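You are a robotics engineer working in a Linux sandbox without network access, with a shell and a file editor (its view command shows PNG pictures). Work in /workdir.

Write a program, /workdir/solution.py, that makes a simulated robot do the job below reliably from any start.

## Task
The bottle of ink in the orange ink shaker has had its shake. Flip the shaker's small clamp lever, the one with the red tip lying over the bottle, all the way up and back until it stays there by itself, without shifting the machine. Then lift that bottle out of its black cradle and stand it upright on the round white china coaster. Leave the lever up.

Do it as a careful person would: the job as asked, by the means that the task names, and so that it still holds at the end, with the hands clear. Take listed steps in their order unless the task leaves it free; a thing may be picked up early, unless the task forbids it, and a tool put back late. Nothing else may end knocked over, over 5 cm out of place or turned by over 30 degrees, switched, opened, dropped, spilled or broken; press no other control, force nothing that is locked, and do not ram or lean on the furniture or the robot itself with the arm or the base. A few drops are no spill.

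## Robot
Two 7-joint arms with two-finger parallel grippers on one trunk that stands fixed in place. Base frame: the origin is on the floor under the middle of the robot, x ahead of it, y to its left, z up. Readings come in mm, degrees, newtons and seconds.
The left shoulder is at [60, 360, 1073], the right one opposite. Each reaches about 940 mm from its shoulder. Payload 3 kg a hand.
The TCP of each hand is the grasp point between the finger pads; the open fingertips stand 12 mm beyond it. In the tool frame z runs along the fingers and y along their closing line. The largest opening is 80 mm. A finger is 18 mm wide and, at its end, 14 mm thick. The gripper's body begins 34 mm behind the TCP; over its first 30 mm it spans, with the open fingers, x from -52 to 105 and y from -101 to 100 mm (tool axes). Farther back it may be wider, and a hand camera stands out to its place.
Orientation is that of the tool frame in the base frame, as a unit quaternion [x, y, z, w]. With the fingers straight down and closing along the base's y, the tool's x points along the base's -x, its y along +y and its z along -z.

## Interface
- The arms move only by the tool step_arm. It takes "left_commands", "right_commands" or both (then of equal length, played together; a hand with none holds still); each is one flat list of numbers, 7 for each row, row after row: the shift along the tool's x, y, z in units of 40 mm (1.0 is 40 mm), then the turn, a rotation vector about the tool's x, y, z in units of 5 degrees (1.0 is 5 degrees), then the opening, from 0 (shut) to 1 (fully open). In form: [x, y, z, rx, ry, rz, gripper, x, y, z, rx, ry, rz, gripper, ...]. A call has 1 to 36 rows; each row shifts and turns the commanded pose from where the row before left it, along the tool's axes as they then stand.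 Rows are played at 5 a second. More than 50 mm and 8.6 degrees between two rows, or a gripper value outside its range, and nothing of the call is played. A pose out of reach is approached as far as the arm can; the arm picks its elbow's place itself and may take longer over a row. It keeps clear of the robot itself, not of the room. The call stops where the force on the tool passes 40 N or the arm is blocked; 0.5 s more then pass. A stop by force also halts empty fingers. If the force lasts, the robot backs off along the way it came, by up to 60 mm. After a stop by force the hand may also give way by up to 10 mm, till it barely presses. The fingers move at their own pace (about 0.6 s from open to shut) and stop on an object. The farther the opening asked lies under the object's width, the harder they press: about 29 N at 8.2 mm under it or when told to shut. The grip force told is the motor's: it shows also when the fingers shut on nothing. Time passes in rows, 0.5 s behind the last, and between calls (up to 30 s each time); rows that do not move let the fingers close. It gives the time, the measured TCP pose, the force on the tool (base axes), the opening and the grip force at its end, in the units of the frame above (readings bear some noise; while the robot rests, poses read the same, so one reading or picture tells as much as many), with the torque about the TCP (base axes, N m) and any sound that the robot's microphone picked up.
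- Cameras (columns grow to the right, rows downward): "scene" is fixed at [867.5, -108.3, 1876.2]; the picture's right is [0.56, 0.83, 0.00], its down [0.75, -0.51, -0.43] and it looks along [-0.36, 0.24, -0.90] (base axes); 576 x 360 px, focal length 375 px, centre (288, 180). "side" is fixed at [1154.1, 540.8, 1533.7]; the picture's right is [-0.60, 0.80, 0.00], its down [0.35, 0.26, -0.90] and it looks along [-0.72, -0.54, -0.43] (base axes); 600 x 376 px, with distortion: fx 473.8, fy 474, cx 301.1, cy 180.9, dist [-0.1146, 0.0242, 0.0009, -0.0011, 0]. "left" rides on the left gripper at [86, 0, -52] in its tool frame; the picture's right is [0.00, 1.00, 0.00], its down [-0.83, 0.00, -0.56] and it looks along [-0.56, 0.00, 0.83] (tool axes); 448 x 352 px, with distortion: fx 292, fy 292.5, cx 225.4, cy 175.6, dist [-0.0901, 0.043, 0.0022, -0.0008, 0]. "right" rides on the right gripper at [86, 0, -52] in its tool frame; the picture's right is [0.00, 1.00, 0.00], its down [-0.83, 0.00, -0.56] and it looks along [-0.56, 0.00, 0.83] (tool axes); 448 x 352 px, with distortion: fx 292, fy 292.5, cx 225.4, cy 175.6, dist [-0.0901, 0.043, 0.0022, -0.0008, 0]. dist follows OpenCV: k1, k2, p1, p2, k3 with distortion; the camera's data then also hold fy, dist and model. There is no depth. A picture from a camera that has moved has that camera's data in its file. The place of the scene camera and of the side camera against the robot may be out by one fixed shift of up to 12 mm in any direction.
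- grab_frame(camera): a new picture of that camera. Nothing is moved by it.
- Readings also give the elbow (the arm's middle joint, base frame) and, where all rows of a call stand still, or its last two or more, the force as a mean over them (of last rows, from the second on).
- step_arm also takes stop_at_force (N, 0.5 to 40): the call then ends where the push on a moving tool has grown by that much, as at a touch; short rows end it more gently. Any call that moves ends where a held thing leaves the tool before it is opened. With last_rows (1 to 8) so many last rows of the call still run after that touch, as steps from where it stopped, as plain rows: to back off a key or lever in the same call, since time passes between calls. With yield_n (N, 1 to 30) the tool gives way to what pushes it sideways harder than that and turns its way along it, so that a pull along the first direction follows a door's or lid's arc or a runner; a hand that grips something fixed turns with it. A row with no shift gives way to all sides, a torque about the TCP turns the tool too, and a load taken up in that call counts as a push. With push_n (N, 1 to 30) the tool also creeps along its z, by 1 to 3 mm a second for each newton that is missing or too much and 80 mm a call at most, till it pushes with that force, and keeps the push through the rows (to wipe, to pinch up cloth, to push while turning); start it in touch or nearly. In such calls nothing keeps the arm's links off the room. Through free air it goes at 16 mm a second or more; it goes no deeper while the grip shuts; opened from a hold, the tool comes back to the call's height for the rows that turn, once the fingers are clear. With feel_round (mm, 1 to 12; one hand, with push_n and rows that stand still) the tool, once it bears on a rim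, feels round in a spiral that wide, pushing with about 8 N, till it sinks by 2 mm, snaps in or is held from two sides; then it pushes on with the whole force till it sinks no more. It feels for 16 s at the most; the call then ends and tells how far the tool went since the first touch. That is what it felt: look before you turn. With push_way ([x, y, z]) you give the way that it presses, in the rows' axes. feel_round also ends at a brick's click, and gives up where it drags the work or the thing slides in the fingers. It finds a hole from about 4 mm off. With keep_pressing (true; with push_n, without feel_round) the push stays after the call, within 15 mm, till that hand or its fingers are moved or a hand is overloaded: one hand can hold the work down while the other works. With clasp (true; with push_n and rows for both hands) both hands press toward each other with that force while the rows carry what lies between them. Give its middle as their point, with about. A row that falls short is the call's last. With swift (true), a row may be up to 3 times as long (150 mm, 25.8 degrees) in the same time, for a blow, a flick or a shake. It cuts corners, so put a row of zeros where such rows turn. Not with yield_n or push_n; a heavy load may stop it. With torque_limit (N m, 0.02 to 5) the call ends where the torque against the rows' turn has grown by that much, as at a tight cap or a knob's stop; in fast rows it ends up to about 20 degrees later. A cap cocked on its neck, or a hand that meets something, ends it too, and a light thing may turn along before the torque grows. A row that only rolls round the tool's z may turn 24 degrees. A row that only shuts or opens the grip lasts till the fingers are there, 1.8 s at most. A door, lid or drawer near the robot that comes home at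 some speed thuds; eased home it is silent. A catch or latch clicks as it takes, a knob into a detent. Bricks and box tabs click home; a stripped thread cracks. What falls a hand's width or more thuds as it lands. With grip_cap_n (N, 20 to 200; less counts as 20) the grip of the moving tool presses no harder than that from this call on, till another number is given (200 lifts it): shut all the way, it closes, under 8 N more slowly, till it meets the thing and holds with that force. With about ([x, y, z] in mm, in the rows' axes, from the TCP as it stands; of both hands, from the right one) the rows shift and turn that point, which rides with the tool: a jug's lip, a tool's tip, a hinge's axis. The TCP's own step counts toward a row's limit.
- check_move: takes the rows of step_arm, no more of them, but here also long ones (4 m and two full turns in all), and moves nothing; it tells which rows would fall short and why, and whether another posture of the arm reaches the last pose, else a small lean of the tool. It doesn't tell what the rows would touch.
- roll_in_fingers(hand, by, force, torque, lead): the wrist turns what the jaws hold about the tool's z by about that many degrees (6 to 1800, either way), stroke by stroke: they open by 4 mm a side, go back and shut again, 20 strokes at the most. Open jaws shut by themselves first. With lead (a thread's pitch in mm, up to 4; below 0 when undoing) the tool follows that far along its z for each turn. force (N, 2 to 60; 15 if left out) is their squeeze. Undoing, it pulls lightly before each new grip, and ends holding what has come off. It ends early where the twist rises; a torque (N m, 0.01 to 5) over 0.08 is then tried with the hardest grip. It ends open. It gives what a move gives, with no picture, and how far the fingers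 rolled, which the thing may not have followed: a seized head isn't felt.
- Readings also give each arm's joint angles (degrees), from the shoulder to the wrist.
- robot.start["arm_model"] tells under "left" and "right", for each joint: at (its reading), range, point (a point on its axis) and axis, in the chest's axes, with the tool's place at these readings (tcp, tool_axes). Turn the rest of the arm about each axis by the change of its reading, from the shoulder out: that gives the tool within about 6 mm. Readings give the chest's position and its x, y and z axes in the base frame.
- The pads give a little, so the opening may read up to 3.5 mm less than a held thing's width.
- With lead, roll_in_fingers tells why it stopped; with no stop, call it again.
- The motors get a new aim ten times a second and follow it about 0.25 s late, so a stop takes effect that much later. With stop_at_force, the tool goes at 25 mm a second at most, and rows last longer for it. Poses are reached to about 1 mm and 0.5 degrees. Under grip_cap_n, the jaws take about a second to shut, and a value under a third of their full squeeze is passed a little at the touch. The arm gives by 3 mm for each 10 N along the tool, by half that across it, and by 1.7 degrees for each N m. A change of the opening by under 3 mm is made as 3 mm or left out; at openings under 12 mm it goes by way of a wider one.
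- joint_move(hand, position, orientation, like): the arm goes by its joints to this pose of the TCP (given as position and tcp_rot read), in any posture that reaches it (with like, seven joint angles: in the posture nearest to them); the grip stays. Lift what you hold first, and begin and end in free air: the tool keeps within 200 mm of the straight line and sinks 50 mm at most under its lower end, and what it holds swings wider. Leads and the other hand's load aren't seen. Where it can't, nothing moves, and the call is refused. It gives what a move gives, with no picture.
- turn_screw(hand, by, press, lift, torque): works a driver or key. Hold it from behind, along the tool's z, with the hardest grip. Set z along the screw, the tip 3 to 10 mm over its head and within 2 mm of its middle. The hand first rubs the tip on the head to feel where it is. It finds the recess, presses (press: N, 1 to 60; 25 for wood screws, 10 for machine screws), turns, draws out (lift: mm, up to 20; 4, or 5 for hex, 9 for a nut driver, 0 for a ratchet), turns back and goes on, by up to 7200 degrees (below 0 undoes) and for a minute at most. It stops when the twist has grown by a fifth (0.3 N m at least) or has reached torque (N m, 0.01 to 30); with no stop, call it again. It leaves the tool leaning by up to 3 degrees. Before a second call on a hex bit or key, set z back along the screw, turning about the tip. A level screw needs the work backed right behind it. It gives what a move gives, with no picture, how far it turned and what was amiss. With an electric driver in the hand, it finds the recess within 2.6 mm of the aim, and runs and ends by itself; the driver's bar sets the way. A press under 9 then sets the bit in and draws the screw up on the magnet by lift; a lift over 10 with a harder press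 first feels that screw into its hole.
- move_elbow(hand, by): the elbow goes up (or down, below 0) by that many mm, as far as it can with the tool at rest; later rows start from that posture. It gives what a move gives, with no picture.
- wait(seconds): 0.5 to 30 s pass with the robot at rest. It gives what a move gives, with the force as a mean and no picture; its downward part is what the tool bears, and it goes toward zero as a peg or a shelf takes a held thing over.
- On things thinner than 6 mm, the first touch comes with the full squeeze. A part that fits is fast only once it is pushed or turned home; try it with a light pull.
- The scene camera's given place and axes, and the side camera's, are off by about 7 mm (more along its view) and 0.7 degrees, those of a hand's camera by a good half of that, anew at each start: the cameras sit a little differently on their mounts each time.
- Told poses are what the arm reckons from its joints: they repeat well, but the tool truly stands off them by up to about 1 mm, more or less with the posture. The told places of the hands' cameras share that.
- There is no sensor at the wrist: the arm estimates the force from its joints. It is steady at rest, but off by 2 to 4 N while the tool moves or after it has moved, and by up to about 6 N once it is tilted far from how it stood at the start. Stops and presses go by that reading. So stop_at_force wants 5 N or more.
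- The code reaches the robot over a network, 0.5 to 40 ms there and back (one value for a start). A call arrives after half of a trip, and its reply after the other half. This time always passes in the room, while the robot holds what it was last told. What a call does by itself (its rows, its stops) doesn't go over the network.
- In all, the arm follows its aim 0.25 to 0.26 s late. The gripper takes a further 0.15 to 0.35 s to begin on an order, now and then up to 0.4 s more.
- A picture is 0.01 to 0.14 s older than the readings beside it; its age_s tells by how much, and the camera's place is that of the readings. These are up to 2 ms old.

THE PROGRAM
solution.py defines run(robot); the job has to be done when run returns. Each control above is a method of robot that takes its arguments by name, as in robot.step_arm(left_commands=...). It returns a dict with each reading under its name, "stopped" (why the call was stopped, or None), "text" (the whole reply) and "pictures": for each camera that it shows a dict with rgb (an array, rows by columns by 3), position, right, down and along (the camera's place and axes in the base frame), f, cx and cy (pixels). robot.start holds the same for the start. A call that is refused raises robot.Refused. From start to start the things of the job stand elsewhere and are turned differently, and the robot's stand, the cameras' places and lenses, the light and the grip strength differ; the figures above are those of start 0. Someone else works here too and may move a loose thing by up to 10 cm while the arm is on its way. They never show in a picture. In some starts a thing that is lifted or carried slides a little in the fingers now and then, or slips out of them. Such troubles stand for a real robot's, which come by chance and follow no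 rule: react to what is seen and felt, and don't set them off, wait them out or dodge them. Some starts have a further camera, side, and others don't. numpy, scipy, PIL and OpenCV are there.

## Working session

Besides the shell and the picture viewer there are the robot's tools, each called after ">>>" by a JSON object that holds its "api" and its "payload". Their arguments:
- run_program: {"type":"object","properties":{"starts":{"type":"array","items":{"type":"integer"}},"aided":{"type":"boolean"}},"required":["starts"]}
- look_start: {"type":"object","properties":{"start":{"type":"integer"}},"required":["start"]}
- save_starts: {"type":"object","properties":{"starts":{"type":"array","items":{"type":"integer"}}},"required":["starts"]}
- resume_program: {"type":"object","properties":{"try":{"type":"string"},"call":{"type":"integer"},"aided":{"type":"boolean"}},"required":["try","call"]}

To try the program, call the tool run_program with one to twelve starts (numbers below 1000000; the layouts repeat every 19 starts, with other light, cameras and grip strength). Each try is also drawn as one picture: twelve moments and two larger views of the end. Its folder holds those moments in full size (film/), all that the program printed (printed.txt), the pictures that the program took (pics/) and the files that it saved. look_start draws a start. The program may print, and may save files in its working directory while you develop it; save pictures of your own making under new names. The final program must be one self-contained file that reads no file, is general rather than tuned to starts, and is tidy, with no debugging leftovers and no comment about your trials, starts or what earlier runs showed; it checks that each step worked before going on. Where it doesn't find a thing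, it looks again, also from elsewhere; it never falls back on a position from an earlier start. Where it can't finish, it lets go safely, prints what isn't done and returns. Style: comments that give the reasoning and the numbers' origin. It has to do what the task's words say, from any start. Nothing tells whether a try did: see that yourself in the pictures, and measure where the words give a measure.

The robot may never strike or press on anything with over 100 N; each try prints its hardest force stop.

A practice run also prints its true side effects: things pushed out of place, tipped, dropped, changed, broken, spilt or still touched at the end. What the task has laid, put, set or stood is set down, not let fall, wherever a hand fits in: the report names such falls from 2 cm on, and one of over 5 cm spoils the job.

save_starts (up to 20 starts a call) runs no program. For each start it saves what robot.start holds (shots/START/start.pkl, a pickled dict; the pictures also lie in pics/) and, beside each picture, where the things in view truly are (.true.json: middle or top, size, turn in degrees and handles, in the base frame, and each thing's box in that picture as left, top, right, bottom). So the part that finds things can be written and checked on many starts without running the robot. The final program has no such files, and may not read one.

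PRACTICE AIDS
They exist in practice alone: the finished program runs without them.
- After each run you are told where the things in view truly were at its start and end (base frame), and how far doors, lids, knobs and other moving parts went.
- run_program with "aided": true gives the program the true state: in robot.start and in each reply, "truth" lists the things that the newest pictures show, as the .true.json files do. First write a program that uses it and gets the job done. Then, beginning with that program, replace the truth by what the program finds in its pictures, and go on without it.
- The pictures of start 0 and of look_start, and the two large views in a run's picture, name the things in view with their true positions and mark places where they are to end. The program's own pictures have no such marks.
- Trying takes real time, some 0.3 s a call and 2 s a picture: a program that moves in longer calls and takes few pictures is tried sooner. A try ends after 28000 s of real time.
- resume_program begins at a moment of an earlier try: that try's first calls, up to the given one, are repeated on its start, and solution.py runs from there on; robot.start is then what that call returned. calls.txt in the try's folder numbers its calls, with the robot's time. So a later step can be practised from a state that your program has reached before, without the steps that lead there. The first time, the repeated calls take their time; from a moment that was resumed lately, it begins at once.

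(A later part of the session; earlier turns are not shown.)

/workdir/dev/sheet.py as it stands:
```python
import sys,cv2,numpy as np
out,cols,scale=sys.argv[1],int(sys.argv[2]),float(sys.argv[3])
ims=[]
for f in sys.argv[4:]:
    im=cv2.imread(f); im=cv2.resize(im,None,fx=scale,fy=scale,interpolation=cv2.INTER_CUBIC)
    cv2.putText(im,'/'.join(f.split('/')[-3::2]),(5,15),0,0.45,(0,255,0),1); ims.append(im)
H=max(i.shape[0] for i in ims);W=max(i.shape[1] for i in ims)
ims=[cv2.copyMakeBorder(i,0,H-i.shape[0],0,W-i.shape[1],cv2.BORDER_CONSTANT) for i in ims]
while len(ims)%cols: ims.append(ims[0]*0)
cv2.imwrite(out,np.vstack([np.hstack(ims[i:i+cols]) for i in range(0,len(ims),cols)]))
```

>>> {"api": "run_program", "payload": {"starts": [2001,2005,2013,2014,2015,2016,2017], "aided": true}}

```text
start 2001: the program ran to its end; ended at 208 s after 170 calls; force stops 0; side effects: settled red tipped; settled red was dropped, not set down; picture: runs/020_start2001/film.png
truly, at the start (base frame, mm): ink shaker clamp middle [718.0, 130.0, 1065.0], turned to -2.5 degrees (shut -100.0, open 0.0); red ink bottle middle [736.0, 130.0, 1014.0], turned 90.0 degrees; china coaster middle [591.0, -107.0, 884.0], turned 65.0 degrees
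truly, at the end (base frame, mm): ink shaker clamp middle [786.0, 130.0, 1120.0], turned to -100.0 degrees (shut -100.0, open 0.0); red ink bottle middle [589.0, 7.0, 899.0], turned 47.0 degrees; china coaster middle [591.0, -107.0, 884.0], turned 65.0 degrees
truly, parts that move: ink shaker clamp turns from -100 (shut) to 0 (open) degrees: -2.5 at the start, -100 to -2.5 on the way, -100 at the end; ink shaker cradle slides from -6 (shut) to 6 (open) mm: -0 at the start, -0.1 to 0.4 on the way, 0 at the end; ink shaker power switch turns from 0 (shut) to 90 (open) degrees: 0 at the start, 0 to 0 on the way, 0 at the end; inking bench left drawer slides from 0 (shut) to 360 (open) mm: 0 at the start, 0 to 0 on the way, 0 at the end; blue brayer roller turns from 0 (shut) to 360 (open) degrees: -0.6 at the start, -0.6 to -0.6 on the way, -0.6 at the end; red brayer roller turns from 0 (shut) to 360 (open) degrees: -0.6 at the start, -0.6 to -0.6 on the way, -0.6 at the end
Held up: neither hand has the room and reach to bring the bottle to the coaster.
Held up: neither hand has the room and reach to bring the bottle to the coaster.
Held up: neither hand has the room and reach to bring the bottle to the coaster.
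Not done: stand the bottle on the coaster; see that the lever is still up

start 2005: the program ran to its end; ended at 128 s after 100 calls; force stops 0; side effects: none; picture: runs/020_start2005/film.png
truly, at the start (base frame, mm): ink shaker clamp middle [768.0, 130.0, 1065.0], turned to -2.5 degrees (shut -100.0, open 0.0); red ink bottle middle [786.0, 130.0, 1014.0], turned 90.0 degrees; china coaster middle [719.0, -136.0, 884.0], turned -156.0 degrees; ink shaker power switch middle [671.0, 170.0, 923.0], turned to 0.0 degrees (shut 0.0, open 90.0)
truly, at the end (base frame, mm): ink shaker clamp middle [836.0, 130.0, 1120.0], turned to -100.0 degrees (shut -100.0, open 0.0); red ink bottle middle [718.0, -137.0, 929.0], turned 53.0 degrees; china coaster middle [719.0, -136.0, 884.0], turned -156.0 degrees
truly, parts that move: ink shaker clamp turns from -100 (shut) to 0 (open) degrees: -2.5 at the start, -100 to -2.5 on the way, -100 at the end; ink shaker power switch turns from 0 (shut) to 90 (open) degrees: 0 at the start, 0 to 0 on the way, 0 at the end; ink shaker cradle slides from -6 (shut) to 6 (open) mm: -0 at the start, -0.1 to -0 on the way, -0 at the end; inking bench left drawer slides from 0 (shut) to 360 (open) mm: 0 at the start, 0 to 0 on the way, 0 at the end; blue brayer roller turns from 0 (shut) to 360 (open) degrees: -0.6 at the start, -0.6 to -0.6 on the way, -0.6 at the end; red brayer roller turns from 0 (shut) to 360 (open) degrees: -0.6 at the start, -0.6 to -0.6 on the way, -0.6 at the end
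The lever is up and the bottle stands on the coaster.

start 2013: the program ran to its end; ended at 146 s after 114 calls; force stops 0; side effects: none; picture: runs/020_start2013/film.png
truly, at the start (base frame, mm): ink shaker clamp middle [718.0, 130.0, 1065.0], turned to -2.5 degrees (shut -100.0, open 0.0); red ink bottle middle [736.0, 130.0, 1014.0], turned 90.0 degrees; china coaster middle [591.0, -113.0, 884.0], turned -105.0 degrees; ink shaker cradle middle [749.0, 130.0, 992.0], slid to -0.0 (shut -6.0, open 6.0); ink shaker power switch middle [621.0, 170.0, 923.0], turned to 0.0 degrees (shut 0.0, open 90.0); ink shaker middle [736.0, 130.0, 922.0], turned -90.0 degrees
truly, at the end (base frame, mm): ink shaker clamp middle [786.0, 130.0, 1120.0], turned to -100.0 degrees (shut -100.0, open 0.0); red ink bottle middle [590.0, -114.0, 929.0], turned -32.0 degrees; china coaster middle [591.0, -113.0, 884.0], turned -105.0 degrees
truly, parts that move: ink shaker clamp turns from -100 (shut) to 0 (open) degrees: -2.5 at the start, -100 to -2.5 on the way, -100 at the end; ink shaker cradle slides from -6 (shut) to 6 (open) mm: -0 at the start, -0.1 to 0.2 on the way, -0 at the end; ink shaker power switch turns from 0 (shut) to 90 (open) degrees: 0 at the start, 0 to 0 on the way, 0 at the end; inking bench left drawer slides from 0 (shut) to 360 (open) mm: 0 at the start, 0 to 0 on the way, 0 at the end; blue brayer roller turns from 0 (shut) to 360 (open) degrees: -0.6 at the start, -0.6 to -0.6 on the way, -0.6 at the end; red brayer roller turns from 0 (shut) to 360 (open) degrees: -0.6 at the start, -0.6 to -0.6 on the way, -0.6 at the end
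The lever is up and the bottle stands on the coaster.

start 2014: the program ran to its end; ended at 126 s after 97 calls; force stops 0; side effects: none; picture: runs/020_start2014/film.png
truly, at the start (base frame, mm): ink shaker clamp middle [718.0, 130.0, 1065.0], turned to -2.5 degrees (shut -100.0, open 0.0); red ink bottle middle [736.0, 130.0, 1014.0], turned 90.0 degrees; china coaster middle [703.0, -87.0, 884.0], turned 110.0 degrees
truly, at the end (base frame, mm): ink shaker clamp middle [786.0, 130.0, 1120.0], turned to -100.0 degrees (shut -100.0, open 0.0); red ink bottle middle [702.0, -86.0, 929.0], turned 76.0 degrees; china coaster middle [703.0, -87.0, 884.0], turned 110.0 degrees
truly, parts that move: ink shaker clamp turns from -100 (shut) to 0 (open) degrees: -2.5 at the start, -100 to -2.5 on the way, -100 at the end; ink shaker cradle slides from -6 (shut) to 6 (open) mm: -0 at the start, -0.3 to -0 on the way, -0 at the end; ink shaker power switch turns from 0 (shut) to 90 (open) degrees: 0 at the start, 0 to 0 on the way, 0 at the end; inking bench left drawer slides from 0 (shut) to 360 (open) mm: 0 at the start, 0 to 0 on the way, 0 at the end; blue brayer roller turns from 0 (shut) to 360 (open) degrees: -0.6 at the start, -0.6 to -0.6 on the way, -0.6 at the end; red brayer roller turns from 0 (shut) to 360 (open) degrees: -0.6 at the start, -0.6 to -0.6 on the way, -0.6 at the end
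The lever is up and the bottle stands on the coaster.

start 2015: the program ran to its end; ended at 137 s after 116 calls; force stops 0; side effects: none; picture: runs/020_start2015/film.png
truly, at the start (base frame, mm): ink shaker clamp middle [718.0, 130.0, 1065.0], turned to -2.5 degrees (shut -100.0, open 0.0); red ink bottle middle [736.0, 130.0, 1014.0], turned 90.0 degrees; china coaster middle [568.0, -285.0, 884.0], turned 2.0 degrees; ink shaker power switch middle [621.0, 170.0, 923.0], turned to 0.0 degrees (shut 0.0, open 90.0); ink shaker cradle middle [749.0, 130.0, 992.0], slid to -0.0 (shut -6.0, open 6.0)
truly, at the end (base frame, mm): ink shaker clamp middle [786.0, 130.0, 1120.0], turned to -100.0 degrees (shut -100.0, open 0.0); red ink bottle middle [567.0, -285.0, 929.0], turned 21.0 degrees; china coaster middle [568.0, -285.0, 884.0], turned 2.0 degrees
truly, parts that move: ink shaker clamp turns from -100 (shut) to 0 (open) degrees: -2.5 at the start, -100 to -2.5 on the way, -100 at the end; ink shaker power switch turns from 0 (shut) to 90 (open) degrees: 0 at the start, 0 to 0 on the way, 0 at the end; ink shaker cradle slides from -6 (shut) to 6 (open) mm: -0 at the start, -0 to 0.2 on the way, -0 at the end; inking bench left drawer slides from 0 (shut) to 360 (open) mm: 0 at the start, 0 to 0 on the way, 0 at the end; blue brayer roller turns from 0 (shut) to 360 (open) degrees: -0.6 at the start, -0.6 to -0.6 on the way, -0.6 at the end; red brayer roller turns from 0 (shut) to 360 (open) degrees: -0.6 at the start, -0.6 to -0.6 on the way, -0.6 at the end
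The lever is up and the bottle stands on the coaster.

start 2016: the program ran to its end; ended at 153 s after 120 calls; force stops 0; side effects: none; picture: runs/020_start2016/film.png
truly, at the start (base frame, mm): ink shaker clamp middle [768.0, 80.0, 1065.0], turned to -2.5 degrees (shut -100.0, open 0.0); red ink bottle middle [786.0, 80.0, 1014.0], turned 90.0 degrees; china coaster middle [664.0, -121.0, 884.0], turned -109.0 degrees; ink shaker power switch middle [671.0, 120.0, 923.0], turned to 0.0 degrees (shut 0.0, open 90.0)
truly, at the end (base frame, mm): ink shaker clamp middle [835.0, 80.0, 1120.0], turned to -100.0 degrees (shut -100.0, open 0.0); red ink bottle middle [666.0, -121.0, 929.0], turned 70.0 degrees; china coaster middle [664.0, -121.0, 884.0], turned -109.0 degrees
truly, parts that move: ink shaker clamp turns from -100 (shut) to 0 (open) degrees: -2.5 at the start, -100 to -2.5 on the way, -100 at the end; ink shaker power switch turns from 0 (shut) to 90 (open) degrees: 0 at the start, 0 to 0 on the way, 0 at the end; ink shaker cradle slides from -6 (shut) to 6 (open) mm: -0 at the start, -0 to 0.4 on the way, -0 at the end; inking bench left drawer slides from 0 (shut) to 360 (open) mm: 0 at the start, 0 to 0 on the way, 0 at the end; blue brayer roller turns from 0 (shut) to 360 (open) degrees: -0.6 at the start, -0.6 to -0.6 on the way, -0.6 at the end; red brayer roller turns from 0 (shut) to 360 (open) degrees: -0.6 at the start, -0.6 to -0.6 on the way, -0.6 at the end
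The lever is up and the bottle stands on the coaster.

start 2017: the program ran to its end; ended at 209 s after 171 calls; force stops 0; side effects: settled red tipped; settled red was dropped, not set down; picture: runs/020_start2017/film.png
truly, at the start (base frame, mm): ink shaker clamp middle [718.0, 80.0, 1065.0], turned to -2.5 degrees (shut -100.0, open 0.0); red ink bottle middle [736.0, 80.0, 1014.0], turned 90.0 degrees; china coaster middle [662.0, -106.0, 884.0], turned 78.0 degrees; ink shaker power switch middle [621.0, 120.0, 923.0], turned to 0.0 degrees (shut 0.0, open 90.0); ink shaker cradle middle [749.0, 80.0, 992.0], slid to -0.0 (shut -6.0, open 6.0)
truly, at the end (base frame, mm): ink shaker clamp middle [785.0, 80.0, 1120.0], turned to -100.0 degrees (shut -100.0, open 0.0); red ink bottle middle [741.0, -54.0, 899.0], turned 117.0 degrees; china coaster middle [662.0, -106.0, 884.0], turned 78.0 degrees
truly, parts that move: ink shaker clamp turns from -100 (shut) to 0 (open) degrees: -2.5 at the start, -100 to -2.5 on the way, -100 at the end; ink shaker power switch turns from 0 (shut) to 90 (open) degrees: 0 at the start, 0 to 0 on the way, 0 at the end; ink shaker cradle slides from -6 (shut) to 6 (open) mm: -0 at the start, -0.1 to 0.3 on the way, -0 at the end; inking bench left drawer slides from 0 (shut) to 360 (open) mm: 0 at the start, 0 to 0 on the way, 0 at the end; blue brayer roller turns from 0 (shut) to 360 (open) degrees: -0.6 at the start, -0.6 to -0.6 on the way, -0.6 at the end; red brayer roller turns from 0 (shut) to 360 (open) degrees: -0.6 at the start, -0.6 to -0.6 on the way, -0.6 at the end
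Held up: neither hand has the room and reach to bring the bottle to the coaster.
Held up: neither hand has the room and reach to bring the bottle to the coaster.
Held up: neither hand has the room and reach to bring the bottle to the coaster.
Not done: stand the bottle on the coaster; see that the lever is still up
```

```bash
cd /workdir; for s in 2001 2017 2013 2015 2016; do echo == $s; grep -A70 DROPPED runs/020_start$s/log.txt | grep -E "find_bottle|> plan \[|check " | head -3 | cut -c1-200; done; grep -ho "q4 [0-9.]*" runs/020_*/log.txt | sort -k2 -n | head -2; ls runs/020_start2001/film | tail -3; python3 dev/sheet.py v/a4.png 2 1.3 runs/020_start2001/film/$(ls runs/020_start2001/film | sed -n 12p) runs/020_start2017/film/$(ls runs/020_start2017/film | sed -n 12p)
```

```text
== 2001
  > find_bottle None ([620.15 -21.09 898.57], [-0.73  0.68  0.01])
  > find_bottle None ([620.5  -19.56 897.96], [-0.74  0.67  0.03])
== 2017
  > find_bottle None ([704.44 -73.5  898.17], [ 0.89  0.45 -0.01])
  > find_bottle None ([705.1  -73.73 897.66], [ 0.89  0.45 -0.  ])
== 2013
  > find_bottle None ([661.93   9.68 881.85], [0.01 0.   1.  ])
  > plan [662.32   9.76 929.85  35.    59.77   0.  ] 
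== 2015
  > find_bottle None ([709.02  66.69 965.31], [0.01 0.   1.  ])
  > plan [ 709.53   66.78 1013.31   35.      9.62    0.  ] 
== 2016
  > find_bottle None ([733.68  -2.39 965.45], [-0.    0.02  1.  ])
  > plan [ 733.66   -1.67 1013.44   35.     29.63    0.  ] 
q4 54.7
q4 56.6
09_159s.png
10_191s.png
11_208s.png
```

View /workdir/v/a4.png

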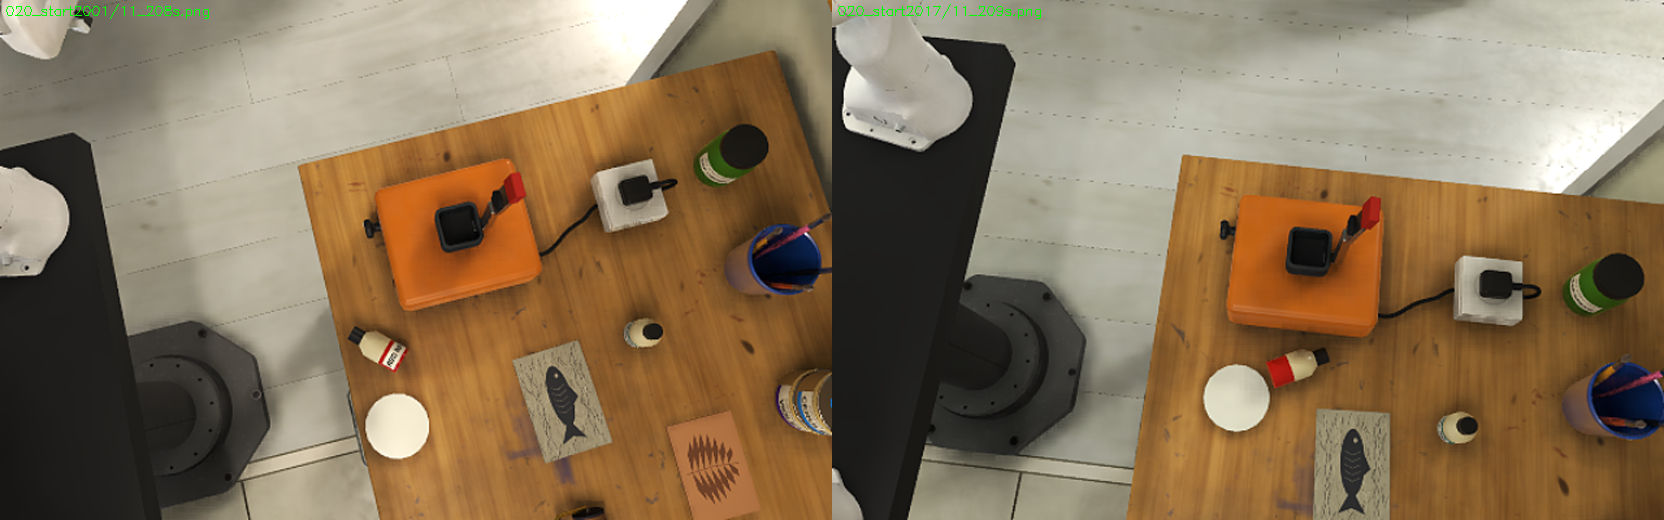

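```bash
cd /workdir; ls; wc -l dev/main.py solution.py; cat dev/modes.json; sed -n 1,330p dev/main.py
```

```text
dev
pics
runs
shots
solution.py
start0
tab.py
v
  1020 dev/main.py
  1134 solution.py
  2154 total
{"2000":"drop 0.3","2001":"drop 0.7","2005":"moved -50 -60","2013":"drop 0.5","2014":"moved 20 -90","2015":"drop 0.15","2016":"drop 0.4","2017":"drop 0.8"}
"""Flip the ink shaker's clamp lever up, then stand its bottle on the coaster.

One hand holds the machine down while the other pushes the lever along its arc.
Whichever hand has the room and the reach then carries the bottle. Things are
located by fitting the outlines of simple solids to colour edges in the pictures.

Lengths are in mm, angles in degrees. A hand's pose is (x, y, z, tilt, yaw, roll):
fingers down, swung forward by tilt, turned about the vertical by yaw, and rolled
about the tool's x. A bottle's pose is the pair (middle of its foot, axis).
"""
import copy
import itertools

import cv2
import numpy as np
from scipy.spatial.transform import Rotation

UP = np.array([0.0, 0.0, 1.0])


class Trouble(Exception):
    """A step that could not be done."""


# ---------------------------------------------------------------- geometry

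def turn(axis, degrees):
    return Rotation.from_euler(axis, degrees, degrees=True)


def unit(vector):
    return vector / (np.linalg.norm(vector, axis=-1, keepdims=True) + 1e-9)


def attitude(pose):
    """The tool frame of a pose (or of each of many) as a rotation."""
    tilt, yaw, roll = np.asarray(pose, float)[..., 3:].T
    return turn('ZYX', np.stack([yaw, 180 - tilt, roll], axis=-1))


def pose_with(tool_point, place, tilt, yaw, roll=0.0):
    """The pose that brings a point of the tool frame to a place."""
    pose = np.r_[place, tilt, yaw, roll].astype(float)
    pose[:3] -= attitude(pose).apply(tool_point)
    return pose


def shifted(pose, shift):
    return pose + np.r_[shift, 0, 0, 0]


def backed(pose, distance):
    """The pose drawn back along its fingers."""
    return shifted(pose, attitude(pose).apply([0, 0, -distance]))


def at_height(pose, z):
    return shifted(pose, (0, 0, z - pose[2]))


def to_tool(pose, bottle):
    """A bottle's pose in the tool frame."""
    frame = attitude(pose).inv()
    return frame.apply(bottle[0] - pose[:3]), frame.apply(bottle[1])


def steps(path, mm, degrees):
    """Poses along a path, its first included, no farther apart than given."""
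    poses = [path[0]]
    for a, b in zip(path, path[1:]):
        n = max(np.linalg.norm((b - a)[:3]) / mm, np.abs(b - a)[3:].sum() / degrees, 1)
        poses.extend(np.linspace(a, b, int(np.ceil(n)) + 1)[1:])
    return np.array(poses)


def drum(radius, heights):
    """Corner points of an upright cylinder."""
    a = np.linspace(0, 2 * np.pi, 32, endpoint=False)
    return np.vstack([np.c_[radius * np.cos(a), radius * np.sin(a), np.full(32, z)] for z in heights])


def block(xs, ys, zs, rounding):
    """Corner points of a box whose upright edges are rounded."""
    ring = drum(rounding, [0])[1::2, :2]
    ring += np.sign(ring) * (np.array([np.ptp(xs), np.ptp(ys)]) / 2 - rounding) + (np.mean(xs), np.mean(ys))
    return np.vstack([np.c_[ring, np.full(len(ring), z)] for z in zs])


def lattice(*spans):
    """Points that fill a box, at most 15 mm apart."""
    return np.array(list(itertools.product(*(np.linspace(a, b, int((b - a) / 15) + 2) for a, b in spans))))


# The things' shapes, measured in calibrated pictures. The machine's frame has its
# origin on the bench under the bottle, and x toward the lever's hinge.
CASE_TOP, SEAT, RIM, COASTER_TOP = 85, 93, 122, 8
CASE = np.vstack([block((-99, 99), (-84, 84), (9, 78), 9), block((-93, 93), (-78, 78), (3, 84), 3)])
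CRADLE = block((-27.4, 27.4), (-27.4, 27.4), (90, RIM), 7.5)
HINGE = np.array([40.0, 0.0, 183.0])
TIP = block((-100, -71), (-13.6, 13.6), (-5.3, 5.5), 1.5)  # from the hinge, lever level
LEVER_DOWN, LEVER_UP = 2.5, 100  # on the cap, and at its back stop
COASTER = np.vstack([drum(38.3, [0]), drum(45.1, [COASTER_TOP])])
BOTTLE_RADIUS, BAND_TOP = 18.8, 28
BODY = drum(BOTTLE_RADIUS, (0, 50))  # the straight wall, red up to BAND_TOP
CHEST = drum(BOTTLE_RADIUS, (BAND_TOP, 50))
CAP = drum(10.7, (64, 82))

# What a hand has to stay out of, as (lowest corner, highest corner) in the machine's frame.
OBSTACLES = np.array([
    [(-2000, -2000, -500), (2000, 2000, 0)],  # bench
    [(-100, -85, 0), (100, 85, CASE_TOP)],  # case
    [(-122, 15, 15), (-100, 65, 70)],  # power switch
    [(-28, -28, CASE_TOP), (28, 28, RIM)],  # cradle
    [(33, -15, CASE_TOP), (65, 15, 285)],  # post and raised lever
])
# The gripper's body in the tool frame: a wide flat bar, the camera and plug at its middle, the wrist.
HAND = np.vstack([lattice((-32, 32), (-101, 101), (-110, -34)), lattice((-52, 105), (-30, 30), (-75, -34)),
                  drum(55, range(-260, -100, 30))])
OPEN = 70  # leaves 16 mm on each side of the bottle
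FINGERS = np.vstack([lattice((-9, 9), span, (-34, 12)) for span in ((-50, -18), (18, 50))])
GRIPPER = np.vstack([HAND, FINGERS])


# ---------------------------------------------------------------- vision

MOUNT_SPREAD = np.array([3.5, 3.5, 5, 0.3, 0.3, 0.3])  # how far a hand camera sits off its told place

AGREED = 0.55  # the machine's three shares in one view add up to about 1.8, and to under 0.4 if it isn't there


class View:
    """A picture, its camera, and a score image for each colour that is looked for."""

    def __init__(self, picture):
        self.place = np.array(picture['position'], float)
        self.axes = np.array([picture['right'], picture['down'], picture['along']], float)
        self.focal = np.array([picture['f'], picture.get('fy', picture['f'])], float)
        self.centre = np.array([picture['cx'], picture['cy']], float)
        self.dist = np.array(picture.get('dist', np.zeros(5)), float)
        self.size = np.array(picture['rgb'].shape[1::-1])
        rgb = cv2.GaussianBlur(picture['rgb'].astype(np.float32), (0, 0), 0.7)
        r, g, b = cv2.split(rgb)
        # Ratios and logarithms make an edge's step the same in dim and in bright light.
        level = np.maximum(r, b) + 15
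        red = np.minimum(r - 2 * g + b, 1.3 * (r - g)) / level  # red 0.75, case and wood under 0.3
        self.score = {
            'rgb': rgb,
            'red': red,
            'cream': -red,  # the bottle's body against its red band
            'orange': 2 * np.minimum(r - g, 2.5 * (g - b)) / level,  # case 1.0, wood 0.7
            'grey': (b - r) / level,  # black cradle 0, bottle -0.3, wood -0.6, case and red -0.8
            'white': 0.7 * np.log(b + 10),  # china stands 0.8 over wood
            'dark': -0.5 * np.log(level),
        }

    def remounted(self, mount):
        """The view with its camera shifted and turned in its own axes."""
        view = copy.copy(self)
        view.place = self.place + mount[:3] @ self.axes
        view.axes = Rotation.from_rotvec(mount[3:], degrees=True).as_matrix() @ self.axes
        return view

    def flatten(self, points):
        """Undistorted picture coordinates of points, and their depths."""
        local = (points - self.place) @ self.axes.T
        depth = np.maximum(local[..., 2:], 1.0)
        return local[..., :2] / depth, depth[..., 0]

    def project(self, points):
        flat, _ = self.flatten(points)
        x, y = flat[..., 0], flat[..., 1]
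        k1, k2, p1, p2, k3 = self.dist
        rr = np.minimum(x * x + y * y, 2.0)  # the lens model holds no farther out
        gain = 1 + rr * (k1 + rr * (k2 + rr * k3))
        return np.stack([x * gain + 2 * p1 * x * y + p2 * (rr + 2 * x * x),
                         y * gain + 2 * p2 * x * y + p1 * (rr + 2 * y * y)], axis=-1) * self.focal + self.centre

    def ray(self, pixel):
        flat = cv2.undistortPoints(((pixel - self.centre) / self.focal).reshape(1, 1, 2), np.eye(3), self.dist)
        return unit(np.r_[flat.ravel(), 1] @ self.axes)

    def scale(self, place):
        """Pixels to the mm at a place."""
        return self.focal[0] / np.linalg.norm(place - self.place)

    def shows(self, pixels):
        return np.all((pixels > 3) & (pixels < self.size - 4), axis=-1)

    def sample(self, colour, pixels):
        """The score at a two-dimensional array of pixels."""
        pixels = pixels.astype(np.float32)
        return cv2.remap(self.score[colour], pixels[..., 0], pixels[..., 1], cv2.INTER_LINEAR,
                         borderMode=cv2.BORDER_REPLICATE)

    def red_rays(self):
        """Rays through the middles of the red patches."""
        _, _, stats, middles = cv2.connectedComponentsWithStats((self.score['red'] > 0.5).astype(np.uint8))
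        return [self.ray(middle) for middle, area in zip(middles[1:], stats[1:, 4]) if area >= 15]

    def outline(self, solid, count=80):
        """Samples of a convex solid's outline: mixes of its corners, pixels and outward normals."""
        flat, depth = self.flatten(solid)
        i = cv2.convexHull(flat.astype(np.float32), returnPoints=False).ravel()
        j = np.roll(i, -1)
        lengths = np.linalg.norm(flat[j] - flat[i], axis=1) + 1e-9
        ends = np.cumsum(lengths)
        along = (np.arange(count) + 0.5) / count * ends[-1]
        side = np.searchsorted(ends, along)
        i, j, share = i[side], j[side], (ends[side] - along) / lengths[side]
        mix = np.zeros((count, len(solid)))
        mix[np.arange(count), i] += share / depth[i]
        mix[np.arange(count), j] += (1 - share) / depth[j]
        mix /= mix.sum(axis=1, keepdims=True)
        pixels = self.project(mix @ solid)
        normals = unit(flat[j] - flat[i])[:, ::-1] * (1, -1)
        seen = self.shows(pixels) & (mix @ depth > 20)
        return mix[seen], pixels[seen], normals[seen]

    def profiles(self, colour, pixels, normals, offsets):
        """The score across an outline, from inside to outside."""
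        if not len(pixels):
            return np.zeros((0, len(offsets)))
        return self.sample(colour, pixels[:, None] + np.array(offsets)[:, None] * normals[:, None])

    def edges(self, colour, solid, reach):
        """Where, within reach pixels of a solid's outline, its colour falls off most steeply."""
        mix, pixels, normals = self.outline(solid)
        offsets = np.arange(-reach - 2, reach + 2.1, 0.5)
        lines = self.profiles(colour, pixels, normals, offsets)
        fall = lines[:, :-6] - lines[:, 6:]  # over three pixels, as some cameras are soft
        k = np.argmax(fall, axis=1)
        good = (fall.max(axis=1) > 0.12) & (k > 0) & (k < fall.shape[1] - 1)  # grain stays under 0.1
        count, mix, normals = len(pixels), mix[good], normals[good]
        pixels = pixels[good] + offsets[k[good] + 3, None] * normals
        # Blur shifts a score's edge toward the darker side; the halfway point of the colours stays put.
        for _ in range(2 if len(pixels) else 0):
            colours = self.profiles('rgb', pixels, normals, np.linspace(-3, 3, 13))
            colours -= colours[:, -1:]
            inside = np.sum(colours * colours[:, :1], axis=2) / (np.sum(colours[:, :1] ** 2, axis=2) + 1e-6)
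            pixels = pixels + (np.clip(inside, 0, 1).mean(axis=1, keepdims=True) - 0.5) * 6.5 * normals
        return mix, pixels, normals, count


def snap(robot, camera):
    return View(robot.grab_frame(camera=camera)['pictures'][camera])


def fit(parts, guess, spread, reach=12, start=None):
    """Adjust parameters till the solids' outlines lie on the pictures' edges.

    parts(parameters) lists (view, colour, solid); guess and spread say what is known
    beforehand. Gives the parameters and, for each part, the share of its outline that is
    confirmed. Hidden stretches find no edge, or stray ones, which the weights ignore.
    """
    spread = np.array(spread, float)
    now = np.array(guess if start is None else start, float)

    def misses(parameters):
        return [np.sum((view.project(mix @ solid) - pixels) * normals, axis=1)
                for (view, _, solid), (mix, pixels, normals, _) in zip(parts(parameters), found)]

    for radius in np.geomspace(reach, 2, 7).round():
        found = [view.edges(colour, solid, radius) for view, colour, solid in parts(now)]
        for _ in range(2):
            miss = np.concatenate(misses(now))
            slope = np.array([np.concatenate(misses(now + d)) - miss for d in np.diag(spread / 100)]).T * 100
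            # Neighbouring samples share their errors, so each counts as if 3 pixels uncertain.
            weight = 1 / 9 / (1 + (2.5 * miss / radius) ** 2)
            now = now - spread * np.linalg.solve(slope.T @ (weight[:, None] * slope) + np.eye(len(now)),
                                                 slope.T @ (weight * miss) + (now - guess) / spread)
    # An edge confirms a sample if it lies within a pixel plus the 0.8 mm that the shapes are good to.
    slack = [1 + 0.8 * view.scale(solid.mean(axis=0)) for view, _, solid in parts(now)]
    return now, np.array([np.sum(np.abs(miss) < limit) / max(edges[3], 40)
                          for miss, limit, edges in zip(misses(now), slack, found)])


def machine_parts(views, state):
    """Case, cradle and lever tip for a state (x, y, z, yaw, cradle's slide, lever's angle)."""
    slide = np.array([0, state[4], 0])
    solids = [('orange', CASE), ('grey', CRADLE + slide), ('red', turn('y', state[5]).apply(TIP) + HINGE + slide)]
    frame = turn('z', state[3]).as_matrix()
    return [(view, colour, solid @ frame.T + state[:3]) for view in views for colour, solid in solids]


def crossings(views):
    """Places where two cameras agree on something red."""
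    places = []
    for (a, rays_a), (b, rays_b) in itertools.combinations([(view, view.red_rays()) for view in views], 2):
        for u, v in itertools.product(rays_a, rays_b):
            s, t = np.linalg.lstsq(np.c_[u, -v], b.place - a.place, rcond=None)[0]
            p, q = a.place + s * u, b.place + t * v
            # Two cameras that are off by 7 mm and 0.7 degrees each may miss by 35 mm.
            if u @ v < 0.99 and 100 < min(s, t) and max(s, t) < 2000 and np.linalg.norm(p - q) < 35:
                places.append((p + q) / 2)
    return places


def spot_machine(views):
    """The machine's rough state: a red tip with the orange case rightly under it. None if unseen."""
    def contrast(state):
        total = 0
        for view, colour, solid in machine_parts(views, state)[::3]:
            margin = 12 * view.scale(state[:3])
            lines = view.profiles(colour, *view.outline(solid)[1:], (-margin, margin))
            total += np.sum((lines[:, 0] > 0.6) * np.clip(lines[:, 0] - lines[:, 1], -0.3, 0.3))
        return total

    def parts(p):
        return machine_parts([view.remounted(mount) for view, mount in zip(views, p[6:].reshape(-1, 6))], p[:6])

    places = crossings(views)
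    spread = np.r_[20, 20, 20, 10, 1, 4, np.tile(1.5 * MOUNT_SPREAD, len(views))]
    for angle in (LEVER_DOWN, LEVER_UP, 20, 40, 60, 80) if places else ():
        tip = HINGE + turn('y', angle).apply(TIP.mean(axis=0))
        states = [np.r_[place - turn('z', yaw).apply(tip), yaw, 0, angle]
                  for place in places for yaw in range(-180, 180, 10)]
        found, shares = fit(parts, np.r_[max(states, key=contrast), np.zeros(6 * len(views))], spread)
        case, _, red = shares.reshape(-1, 3).T
        if np.sum((case > 0.35) & (red > 0.35)) >= 2:
            return found[:6]
    return None


def fit_coaster(view, place):
    """The coaster near a place on the bench, and the share of its rim that the view confirms."""
    reach = np.clip(15 * view.scale(place), 4, 30)
    found, shares = fit(lambda p: [(view, 'white', COASTER + p)], place, (15, 15, 0.5), reach)
    return found, shares[0]
```

```bash
cd /workdir; sed -n 330,700p dev/main.py
```

```text
def spot_coaster(view, bench):
    """The place on the bench that looks most like a white disc of the coaster's size."""
    grid = np.stack(np.meshgrid(np.arange(200, 1200, 4.0), np.arange(-900, 900, 4.0), bench + COASTER_TOP), -1)[:, :, 0]
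    pixels = view.project(grid)
    plan = np.where(view.shows(pixels), view.sample('white', pixels), np.nan)
    votes = np.zeros(plan.shape)
    for way in drum(1, [0])[:, 1::-1]:
        middle, inside, outside = (np.roll(plan, np.round(-way * r / 4).astype(int), (0, 1)) for r in (12, 37, 53))
        votes += np.nan_to_num(np.clip(np.minimum(middle, inside) - outside, 0, 0.6))
    return grid.reshape(-1, 3)[np.argmax(cv2.GaussianBlur(votes, (0, 0), 1))] - COASTER_TOP * UP


def bottle_likeness(view, feet, axes):
    """How well bottles at these poses would explain a view's colours, from 0 to 1."""
    side = unit(np.cross(axes, feet - view.place))
    front = np.cross(axes, side)

    def look(colour, heights, ring):
        pixels = view.project(np.stack([feet + h * axes + s * side + f * front for h in heights for s, f in ring], 1))
        return np.where(view.shows(pixels), view.sample(colour, pixels), np.nan)

    def share(hits, values):
        return (hits.sum(axis=1) + 0.5) / (np.isfinite(values).sum(axis=1) + 1)

    skin = BOTTLE_RADIUS * np.array([(-0.75, 0.66), (0, 1), (0.75, 0.66)])
    band, body = look('red', (4, 13, 22), skin), look('grey', (33, 45), skin)
    beside = np.c_[look('red', (6, 20), [(-24, 0), (24, 0)]), look('red', [-5], skin)]
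    cap = look('dark', (70, 78), 0.5 * skin) - look('dark', (35, 45), skin)
    return (share(band > 0.45, band) * share(body > -0.5, body) * share(beside < 0.45, beside)
            * share(cap > 0.3, cap) * np.isfinite(band).mean(axis=1))


def bottle_parts(view, foot, axis):
    """The cap, the red band, and where the pale body hides the band's far edge, that body."""
    side = unit(np.cross(axis, view.axes[1] + 2 * view.axes[2]))
    frame = np.array([side, np.cross(axis, side), axis])
    return [(view, colour, solid @ frame + foot) for colour, solid in (('dark', CAP), ('red', BODY), ('cream', CHEST))]


def fit_bottle(views, bottle, shift, swing, pivot=30, parts=3):
    """The bottle near a pose, and the confirmed shares of its cap and its band.

    The pose may be off by shift (mm), and by swing (degrees) about the point pivot mm over the foot.
    """
    foot, axis = bottle

    def posed(p):
        swung = Rotation.from_rotvec(p[3:], degrees=True).apply(axis)
        return foot + p[:3] + pivot * (axis - swung), swung

    found, shares = fit(lambda p: [part for view in views for part in bottle_parts(view, *posed(p))[:parts]],
                        np.zeros(6), np.r_[shift, swing], np.clip(6 * views[-1].scale(foot), 4, 16))
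    return posed(found), shares.reshape(len(views), -1).mean(axis=0)[:2]


# ---------------------------------------------------------------- arms

class Arm:
    """One arm. The robot's rows build on the last commanded pose, which is kept here as aim."""

    def __init__(self, robot, name):
        self.robot, self.name = robot, name
        self.side = 1 if name == 'left' else -1
        self.shoulder = np.array([60, 360 * self.side, 1073])
        self.mount = np.zeros(6)
        self.aim = np.zeros(6)
        self.read(robot.start)
        self.aim, self.gap = self.pose, self.opening
        self.pressing = False
        self.load = None  # a held bottle's pose in the tool frame

    def read(self, reply):
        yaw, pitch, roll = (Rotation.from_quat(reply[f'{self.name}_tcp_rot']) * turn('y', 180)).as_euler('ZYX', True)
        yaw = self.aim[4] + (yaw - self.aim[4] + 180) % 360 - 180
        self.pose = np.r_[reply[f'{self.name}_position'], -pitch, yaw, -roll]
        self.force = np.array(reply.get(f'{self.name}_mean force', reply[f'{self.name}_force']), float)
        self.opening = reply[f'{self.name}_opening']

    def rows(self, poses):
        frames = attitude(poses)
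        shifts = frames[:-1].inv().apply(np.diff(poses[:, :3], axis=0)) / 40
        turns = (frames[:-1].inv() * frames[1:]).as_rotvec(degrees=True) / 5
        rows = np.c_[shifts, turns, np.full(len(shifts), np.clip(self.gap / 80, 0, 1))]
        return {f'{self.name}_commands': rows.ravel().tolist()}

    def reaches(self, path):
        # By the arm model the wrist lies 207 mm behind the TCP and 88 mm aside, and at most 719 mm
        # from the shoulder. Near that limit the elbow may snap through, and then cannot bend back.
        poses = steps([self.aim, *path], 25, 6)
        x, y, z = attitude(poses).inv().apply(poses[:, :3] - self.shoulder).T
        stretch = np.hypot(np.hypot(x, y) - 88, z - 207)
        if stretch.max() > max(700, stretch[0] + 1):
            return False
        reply = self.robot.check_move(**self.rows(steps([self.aim, *path], 400, 40)))
        return f'{self.name} hand would fall short' not in reply

    def move(self, path, mm=25, still=1, **options):
        """Follow a path in rows of mm. Gives True if a touch that was asked for ended it."""
        poses = steps([self.aim, *path, *[path[-1]] * still], mm, 6)
        for first in range(0, len(poses) - 1, 36):
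            part = poses[first:first + 37]
            reply = self.robot.step_arm(**self.rows(part), **options)
            self.aim = part[-1]
            self.read(reply)
            short = 'out of reach' in reply['text']
            if reply['stopped'] or short:
                self.aim = self.pose
                if short:
                    raise Trouble(f'the {self.name} hand cannot reach')
                if 'left the tool' in reply['stopped']:
                    self.grip(self.gap)  # the opening then tells whether the fingers caught it again
                    return False
                if 'as was asked' in reply['stopped']:
                    return True
                raise Trouble(f'the {self.name} hand was {reply["stopped"]}')
        return False

    def unwind(self, pose):
        """Go to a pose by the joints, into the posture most like the one that the arm began in."""
        reply = self.robot.joint_move(hand=self.name, position=pose[:3].tolist(),
                                      orientation=attitude(pose).as_quat().tolist(),
                                      like=self.robot.start[f'{self.name}_joint angles'])
        self.aim = pose
        self.read(reply)
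        if reply['stopped']:
            self.aim = self.pose
            raise Trouble(f'the {self.name} hand was {reply["stopped"]}')

    def grip(self, gap):
        self.gap = gap
        self.move([self.aim], still=0)

    def press(self, force):
        """Press straight down and keep on; tell whether the force is there."""
        way = attitude(self.aim).inv().apply(-UP).tolist()
        reply = self.robot.step_arm(**self.rows(np.array([self.aim] * 7)),
                                    push_n=force, push_way=way, keep_pressing=True)
        self.read(reply)
        self.aim, self.pressing = self.pose, True
        if reply['stopped'] or self.force[2] < 0.7 * force:
            self.release()
        return self.pressing

    def release(self):
        """End a press. The commanded pose lies some 20 mm under the tool, so go well up and take it anew."""
        if self.pressing:
            self.move([shifted(self.aim, 55 * UP)], mm=15, still=2)
            self.aim, self.pressing = self.pose, False

    def look(self):
        return snap(self.robot, self.name).remounted(self.mount)

    def bearing(self, place):
        x, y = (place - self.shoulder)[:2]
        return np.degrees(np.arctan2(y, x))

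    def carried(self):
        frame = attitude(self.pose)
        return self.pose[:3] + frame.apply(self.load[0]), frame.apply(self.load[1])


def camera_aim(distance):
    """The point of the tool frame that the hand's camera sees at that distance, just clear of the fingers."""
    return np.array([86, 0, -52]) + distance * unit(np.array([-0.45, 0, 0.89]))


# ---------------------------------------------------------------- the job

GRIP_HEIGHT = 48  # TCP over the foot: the fingers just clear the cradle's rim, the palm the cap
LEAN = 35  # tilt of a hand on the upright bottle: less nears the raised lever, more the bench
CARRY_HEIGHT = RIM + 10 + 83  # the foot clears the cradle even if the bottle slips down to its cap
PUSHING = (48, 0, 28)  # tilt, yaw and roll at the lever: under its tip all the way, and away from the other arm
STAND_OFF = 110  # from this far behind a grasp the camera sees the whole bottle


class Job:
    def __init__(self, robot):
        self.robot = robot
        self.hand, self.other = Arm(robot, 'left'), Arm(robot, 'right')  # the leading arm, and the other
        self.fixed = {name: np.zeros(6) for name in robot.start['pictures'] if name not in ('left', 'right')}
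        self.machine = None  # as in machine_parts
        self.coaster = None  # middle of its underside
        self.bottle = None  # where it last rested
        self.source = None  # the hand's pose where it was taken
        self.set_down = False  # whether the bottle was last let go on the coaster, rather than lost

    # ---- getting about

    def at(self, point):
        return self.machine[:3] + turn('z', self.machine[3]).apply(point)

    def beside_machine(self, tool_point, point, tilt, yaw, roll=0):
        """A pose in the machine's frame, written for a leading left hand and mirrored for a right one."""
        side = self.hand.side
        mirror = np.array([1, side, 1])
        return pose_with(mirror * tool_point, self.at(mirror * point + (0, self.machine[4], 0)),
                         tilt, self.machine[3] + side * yaw, side * roll)

    def clearance(self, path, shape=HAND):
        """The least distance from a shape that rides on the tool along a path to the bench and machine."""
        poses = steps(path, 20, 8)
        points = np.einsum('nij,kj->nki', attitude(poses).as_matrix(), shape) + poses[:, None, :3]
        points = turn('z', -self.machine[3]).apply(points.reshape(-1, 3) - self.machine[:3])
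        return min(np.linalg.norm(np.maximum(np.maximum(low - points, points - high), 0), axis=1).min()
                   for low, high in OBSTACLES)

    def route(self, start, goal):
        """A way over the bottle and the cradle, and over the raised lever too if that is in the way."""
        if self.machine is None or np.linalg.norm((goal - start)[:3]) < 30 and np.abs(goal - start)[3:].max() < 20:
            return [goal]
        needed = min(self.clearance([start], GRIPPER), self.clearance([goal], GRIPPER), 20) - 2
        for height in self.machine[2] + np.array([225, 340]):
            path = [at_height(start, max(start[2], height)), at_height(goal, max(goal[2], height)), goal]
            if self.clearance([start, *path], GRIPPER) >= needed:
                break
        return path

    def travel(self, arm, goal):
        """Go to a pose if the arm can; tell whether it did."""
        if np.allclose(goal, arm.aim, atol=0.5):
            return True
        path = self.route(arm.aim, goal)
        if not arm.reaches(path):
            return False
        arm.move(path)
        return True

    def face(self, arm, place, distance, tilt, yaw):
        """Aim an arm's camera at a place; tell whether it could. More tilt takes less reach."""
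        poses = (pose_with(camera_aim(distance), place, more, yaw) for more in range(tilt, 56, 10))
        return any(self.clearance([pose], GRIPPER) > 15 and self.travel(arm, pose) for pose in poses)

    def park(self, arm):
        """High on the arm's own side, clear of the other arm, with the bench in view."""
        goal = np.array([430, 400 * arm.side, 1280, 0, -30 * arm.side, 0.0])
        if not self.travel(arm, goal):  # a joint is at its end, and going by the joints needs free air
            above = at_height(arm.aim, max(arm.aim[2], goal[2] - 50))
            if not any(self.travel(arm, shifted(above, (-back, 0, 0))) for back in (0, 80, 160)):
                raise Trouble(f'the {arm.name} hand cannot get clear')
            arm.unwind(goal)

    def lead_with(self, arm):
        if arm is not self.hand:
            self.hand, self.other = self.other, self.hand
        self.park(self.other)

    def looks(self, roam=True, fixed=True):
        """Fresh views, one by one: from every camera as it stands, then from elsewhere with the free hands."""
        yield self.hand.look()
        yield self.other.look()
        for name, mount in self.fixed.items() if fixed else ():
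            yield snap(self.robot, name).remounted(mount)
        for arm in (self.hand, self.other):
            if roam and arm.load is None and not arm.pressing:
                for x, y, yaw in ((450, 300, 0), (520, 80, -10), (620, 250, -45), (520, 520, 20)):
                    if self.travel(arm, np.array([x, y * arm.side, 1330, 0, yaw * arm.side, 0.0])):
                        yield arm.look()
                self.park(arm)

    # ---- the machine

    def find_machine(self):
        """Find the machine and its lever's angle, and calibrate every camera on it."""
        overview = {name: snap(self.robot, name) for name in self.fixed}
        recent = []
        for view in self.looks(fixed=False):
            recent.append(view)
            if len(recent) > 1 and (state := spot_machine([*overview.values(), *recent[-2:]])) is not None:
                break
        else:
            raise Trouble('the ink shaker is nowhere to be seen')
        self.machine = state
        self.lead_with(self.hand if self.hand.side * state[1] >= 0 else self.other)

        def stop(arm, distance, tilt, yaw):
            return lambda: self.face(arm, self.at((-10, 0, 120)), distance, tilt,
                                     self.machine[3] + self.hand.side * yaw)

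        # An error in the camera's mount turns with the hand and the machine doesn't, so
        # views in unlike attitudes tell the two apart.
        hand, other = self.hand, self.other
        self.survey(hand, (15, 15, 15, 3, 2, 3), [stop(hand, 380, 0, 0), stop(hand, 250, 20, -60),
                                                  stop(hand, 250, 30, 25), self.face_lever])
        self.survey(other, np.full(6, 0.1), [stop(other, 380, 10, 35), stop(other, 300, 35, 70)])
        for name, view in overview.items():
            self.fixed[name], _ = fit(lambda mount: machine_parts([view.remounted(mount)], self.machine),
                                      np.zeros(6), 2.5 * MOUNT_SPREAD)

    def face_lever(self):
        """Bring the leading hand in front of the lowered lever, in the attitude that pushes it."""
        return self.travel(self.hand, self.beside_machine((0, 0, 0), (-100, 25, 205), *PUSHING))

    def survey(self, arm, spread, stops):
        """Fit the machine's state and the arm's camera mount together, adding a view at each stop."""
        views, guess, arm.mount = [], np.r_[self.machine, np.zeros(6)], np.zeros(6)
        found = guess
        for stop in stops:
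            if stop():
                views.append(arm.look())
                found, shares = fit(lambda p: machine_parts([view.remounted(p[6:]) for view in views], p[:6]),
                                    guess, np.r_[spread, MOUNT_SPREAD], 20, found)
                self.machine = found[:6]
        if len(views) < len(stops) / 2:
            raise Trouble(f'the ink shaker is too far off for the {arm.name} hand')
        if shares.reshape(-1, 3).sum(axis=1).min() < AGREED:
            raise Trouble('the close views do not agree on where the ink shaker is')
        arm.mount = found[6:]

    def measure_lever(self):
        """The lever's angle as the leading hand sees it now; None if it doesn't show."""
        view = self.hand.look()

        def tip(angle):
            return machine_parts([view], np.r_[self.machine[:5], angle])[2:]

        def contrast(angle):
            _, colour, solid = tip(angle)[0]
            return np.sum(view.profiles(colour, *view.outline(solid)[1:], (-5, 5)) @ (1, -1))

        def parts(p):
            return machine_parts([view], np.r_[self.machine[:4], p])[2:]

        (_, angle), shares = fit(parts, (self.machine[4], max(range(0, 108, 2), key=contrast)), (4, 4))
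        return angle if shares[0] > 0.5 else None

    def recheck_machine(self):
        """Follow any shift of the machine in the leading hand's view; give how far it went."""
        view = self.hand.look()
        state, shares = fit(lambda p: machine_parts([view], p), self.machine, (5, 5, 0.3, 2, 2, 0.5), 20)
        if shares.sum() < AGREED:
            raise Trouble('the ink shaker is not where it was')
        shift = np.linalg.norm((state - self.machine)[:2])
        self.machine = state
        return shift

    # ---- the lever

    def hold_down(self):
        """Press on the case's front with the other hand: a stiff lever would tip the light machine back."""
        arm = self.other

        def finger(y, z):  # the lower edge of the shut fingertips, the hand lying off to its own side
            return self.beside_machine((9, 0, 12), (-62, -48 - y, CASE_TOP + z), 57, 90)

        arm.gap = 0
        if not self.travel(arm, finger(60, 50)):
            raise Trouble('no hand can reach to hold the machine')
        for force in (28, 22):  # as hard as stays under the robot's stop at 40 N
            arm.move([finger(0, 10)], mm=15)
            if not arm.move([finger(0, -18)], mm=2, still=0, stop_at_force=10):
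                raise Trouble('the holding hand did not meet the case')
            if arm.press(force):
                return
        raise Trouble('the holding hand could not press on the case')

    def pusher(self, point):
        """The pose with the shut fingertips' upper corner at a point of the machine."""
        return self.beside_machine((-8, 7, 12), point, *PUSHING)

    def under_tip(self, angle):
        return self.pusher(HINGE + turn('y', angle).apply([-88, 0, -6]))

    def push_lever(self, least):
        """Push along the arc to the angle least, and on till the back stop is felt. Gives the last angle."""
        arm, pushes, angle = self.hand, [], -10
        entry = self.pusher(HINGE + (-122, 10, -21))
        if not arm.reaches([entry, *map(self.under_tip, range(angle, 111, 10))]):
            raise Trouble('the lever is out of reach')
        arm.gap = 0
        arm.move([entry, self.under_tip(angle)], mm=8)
```

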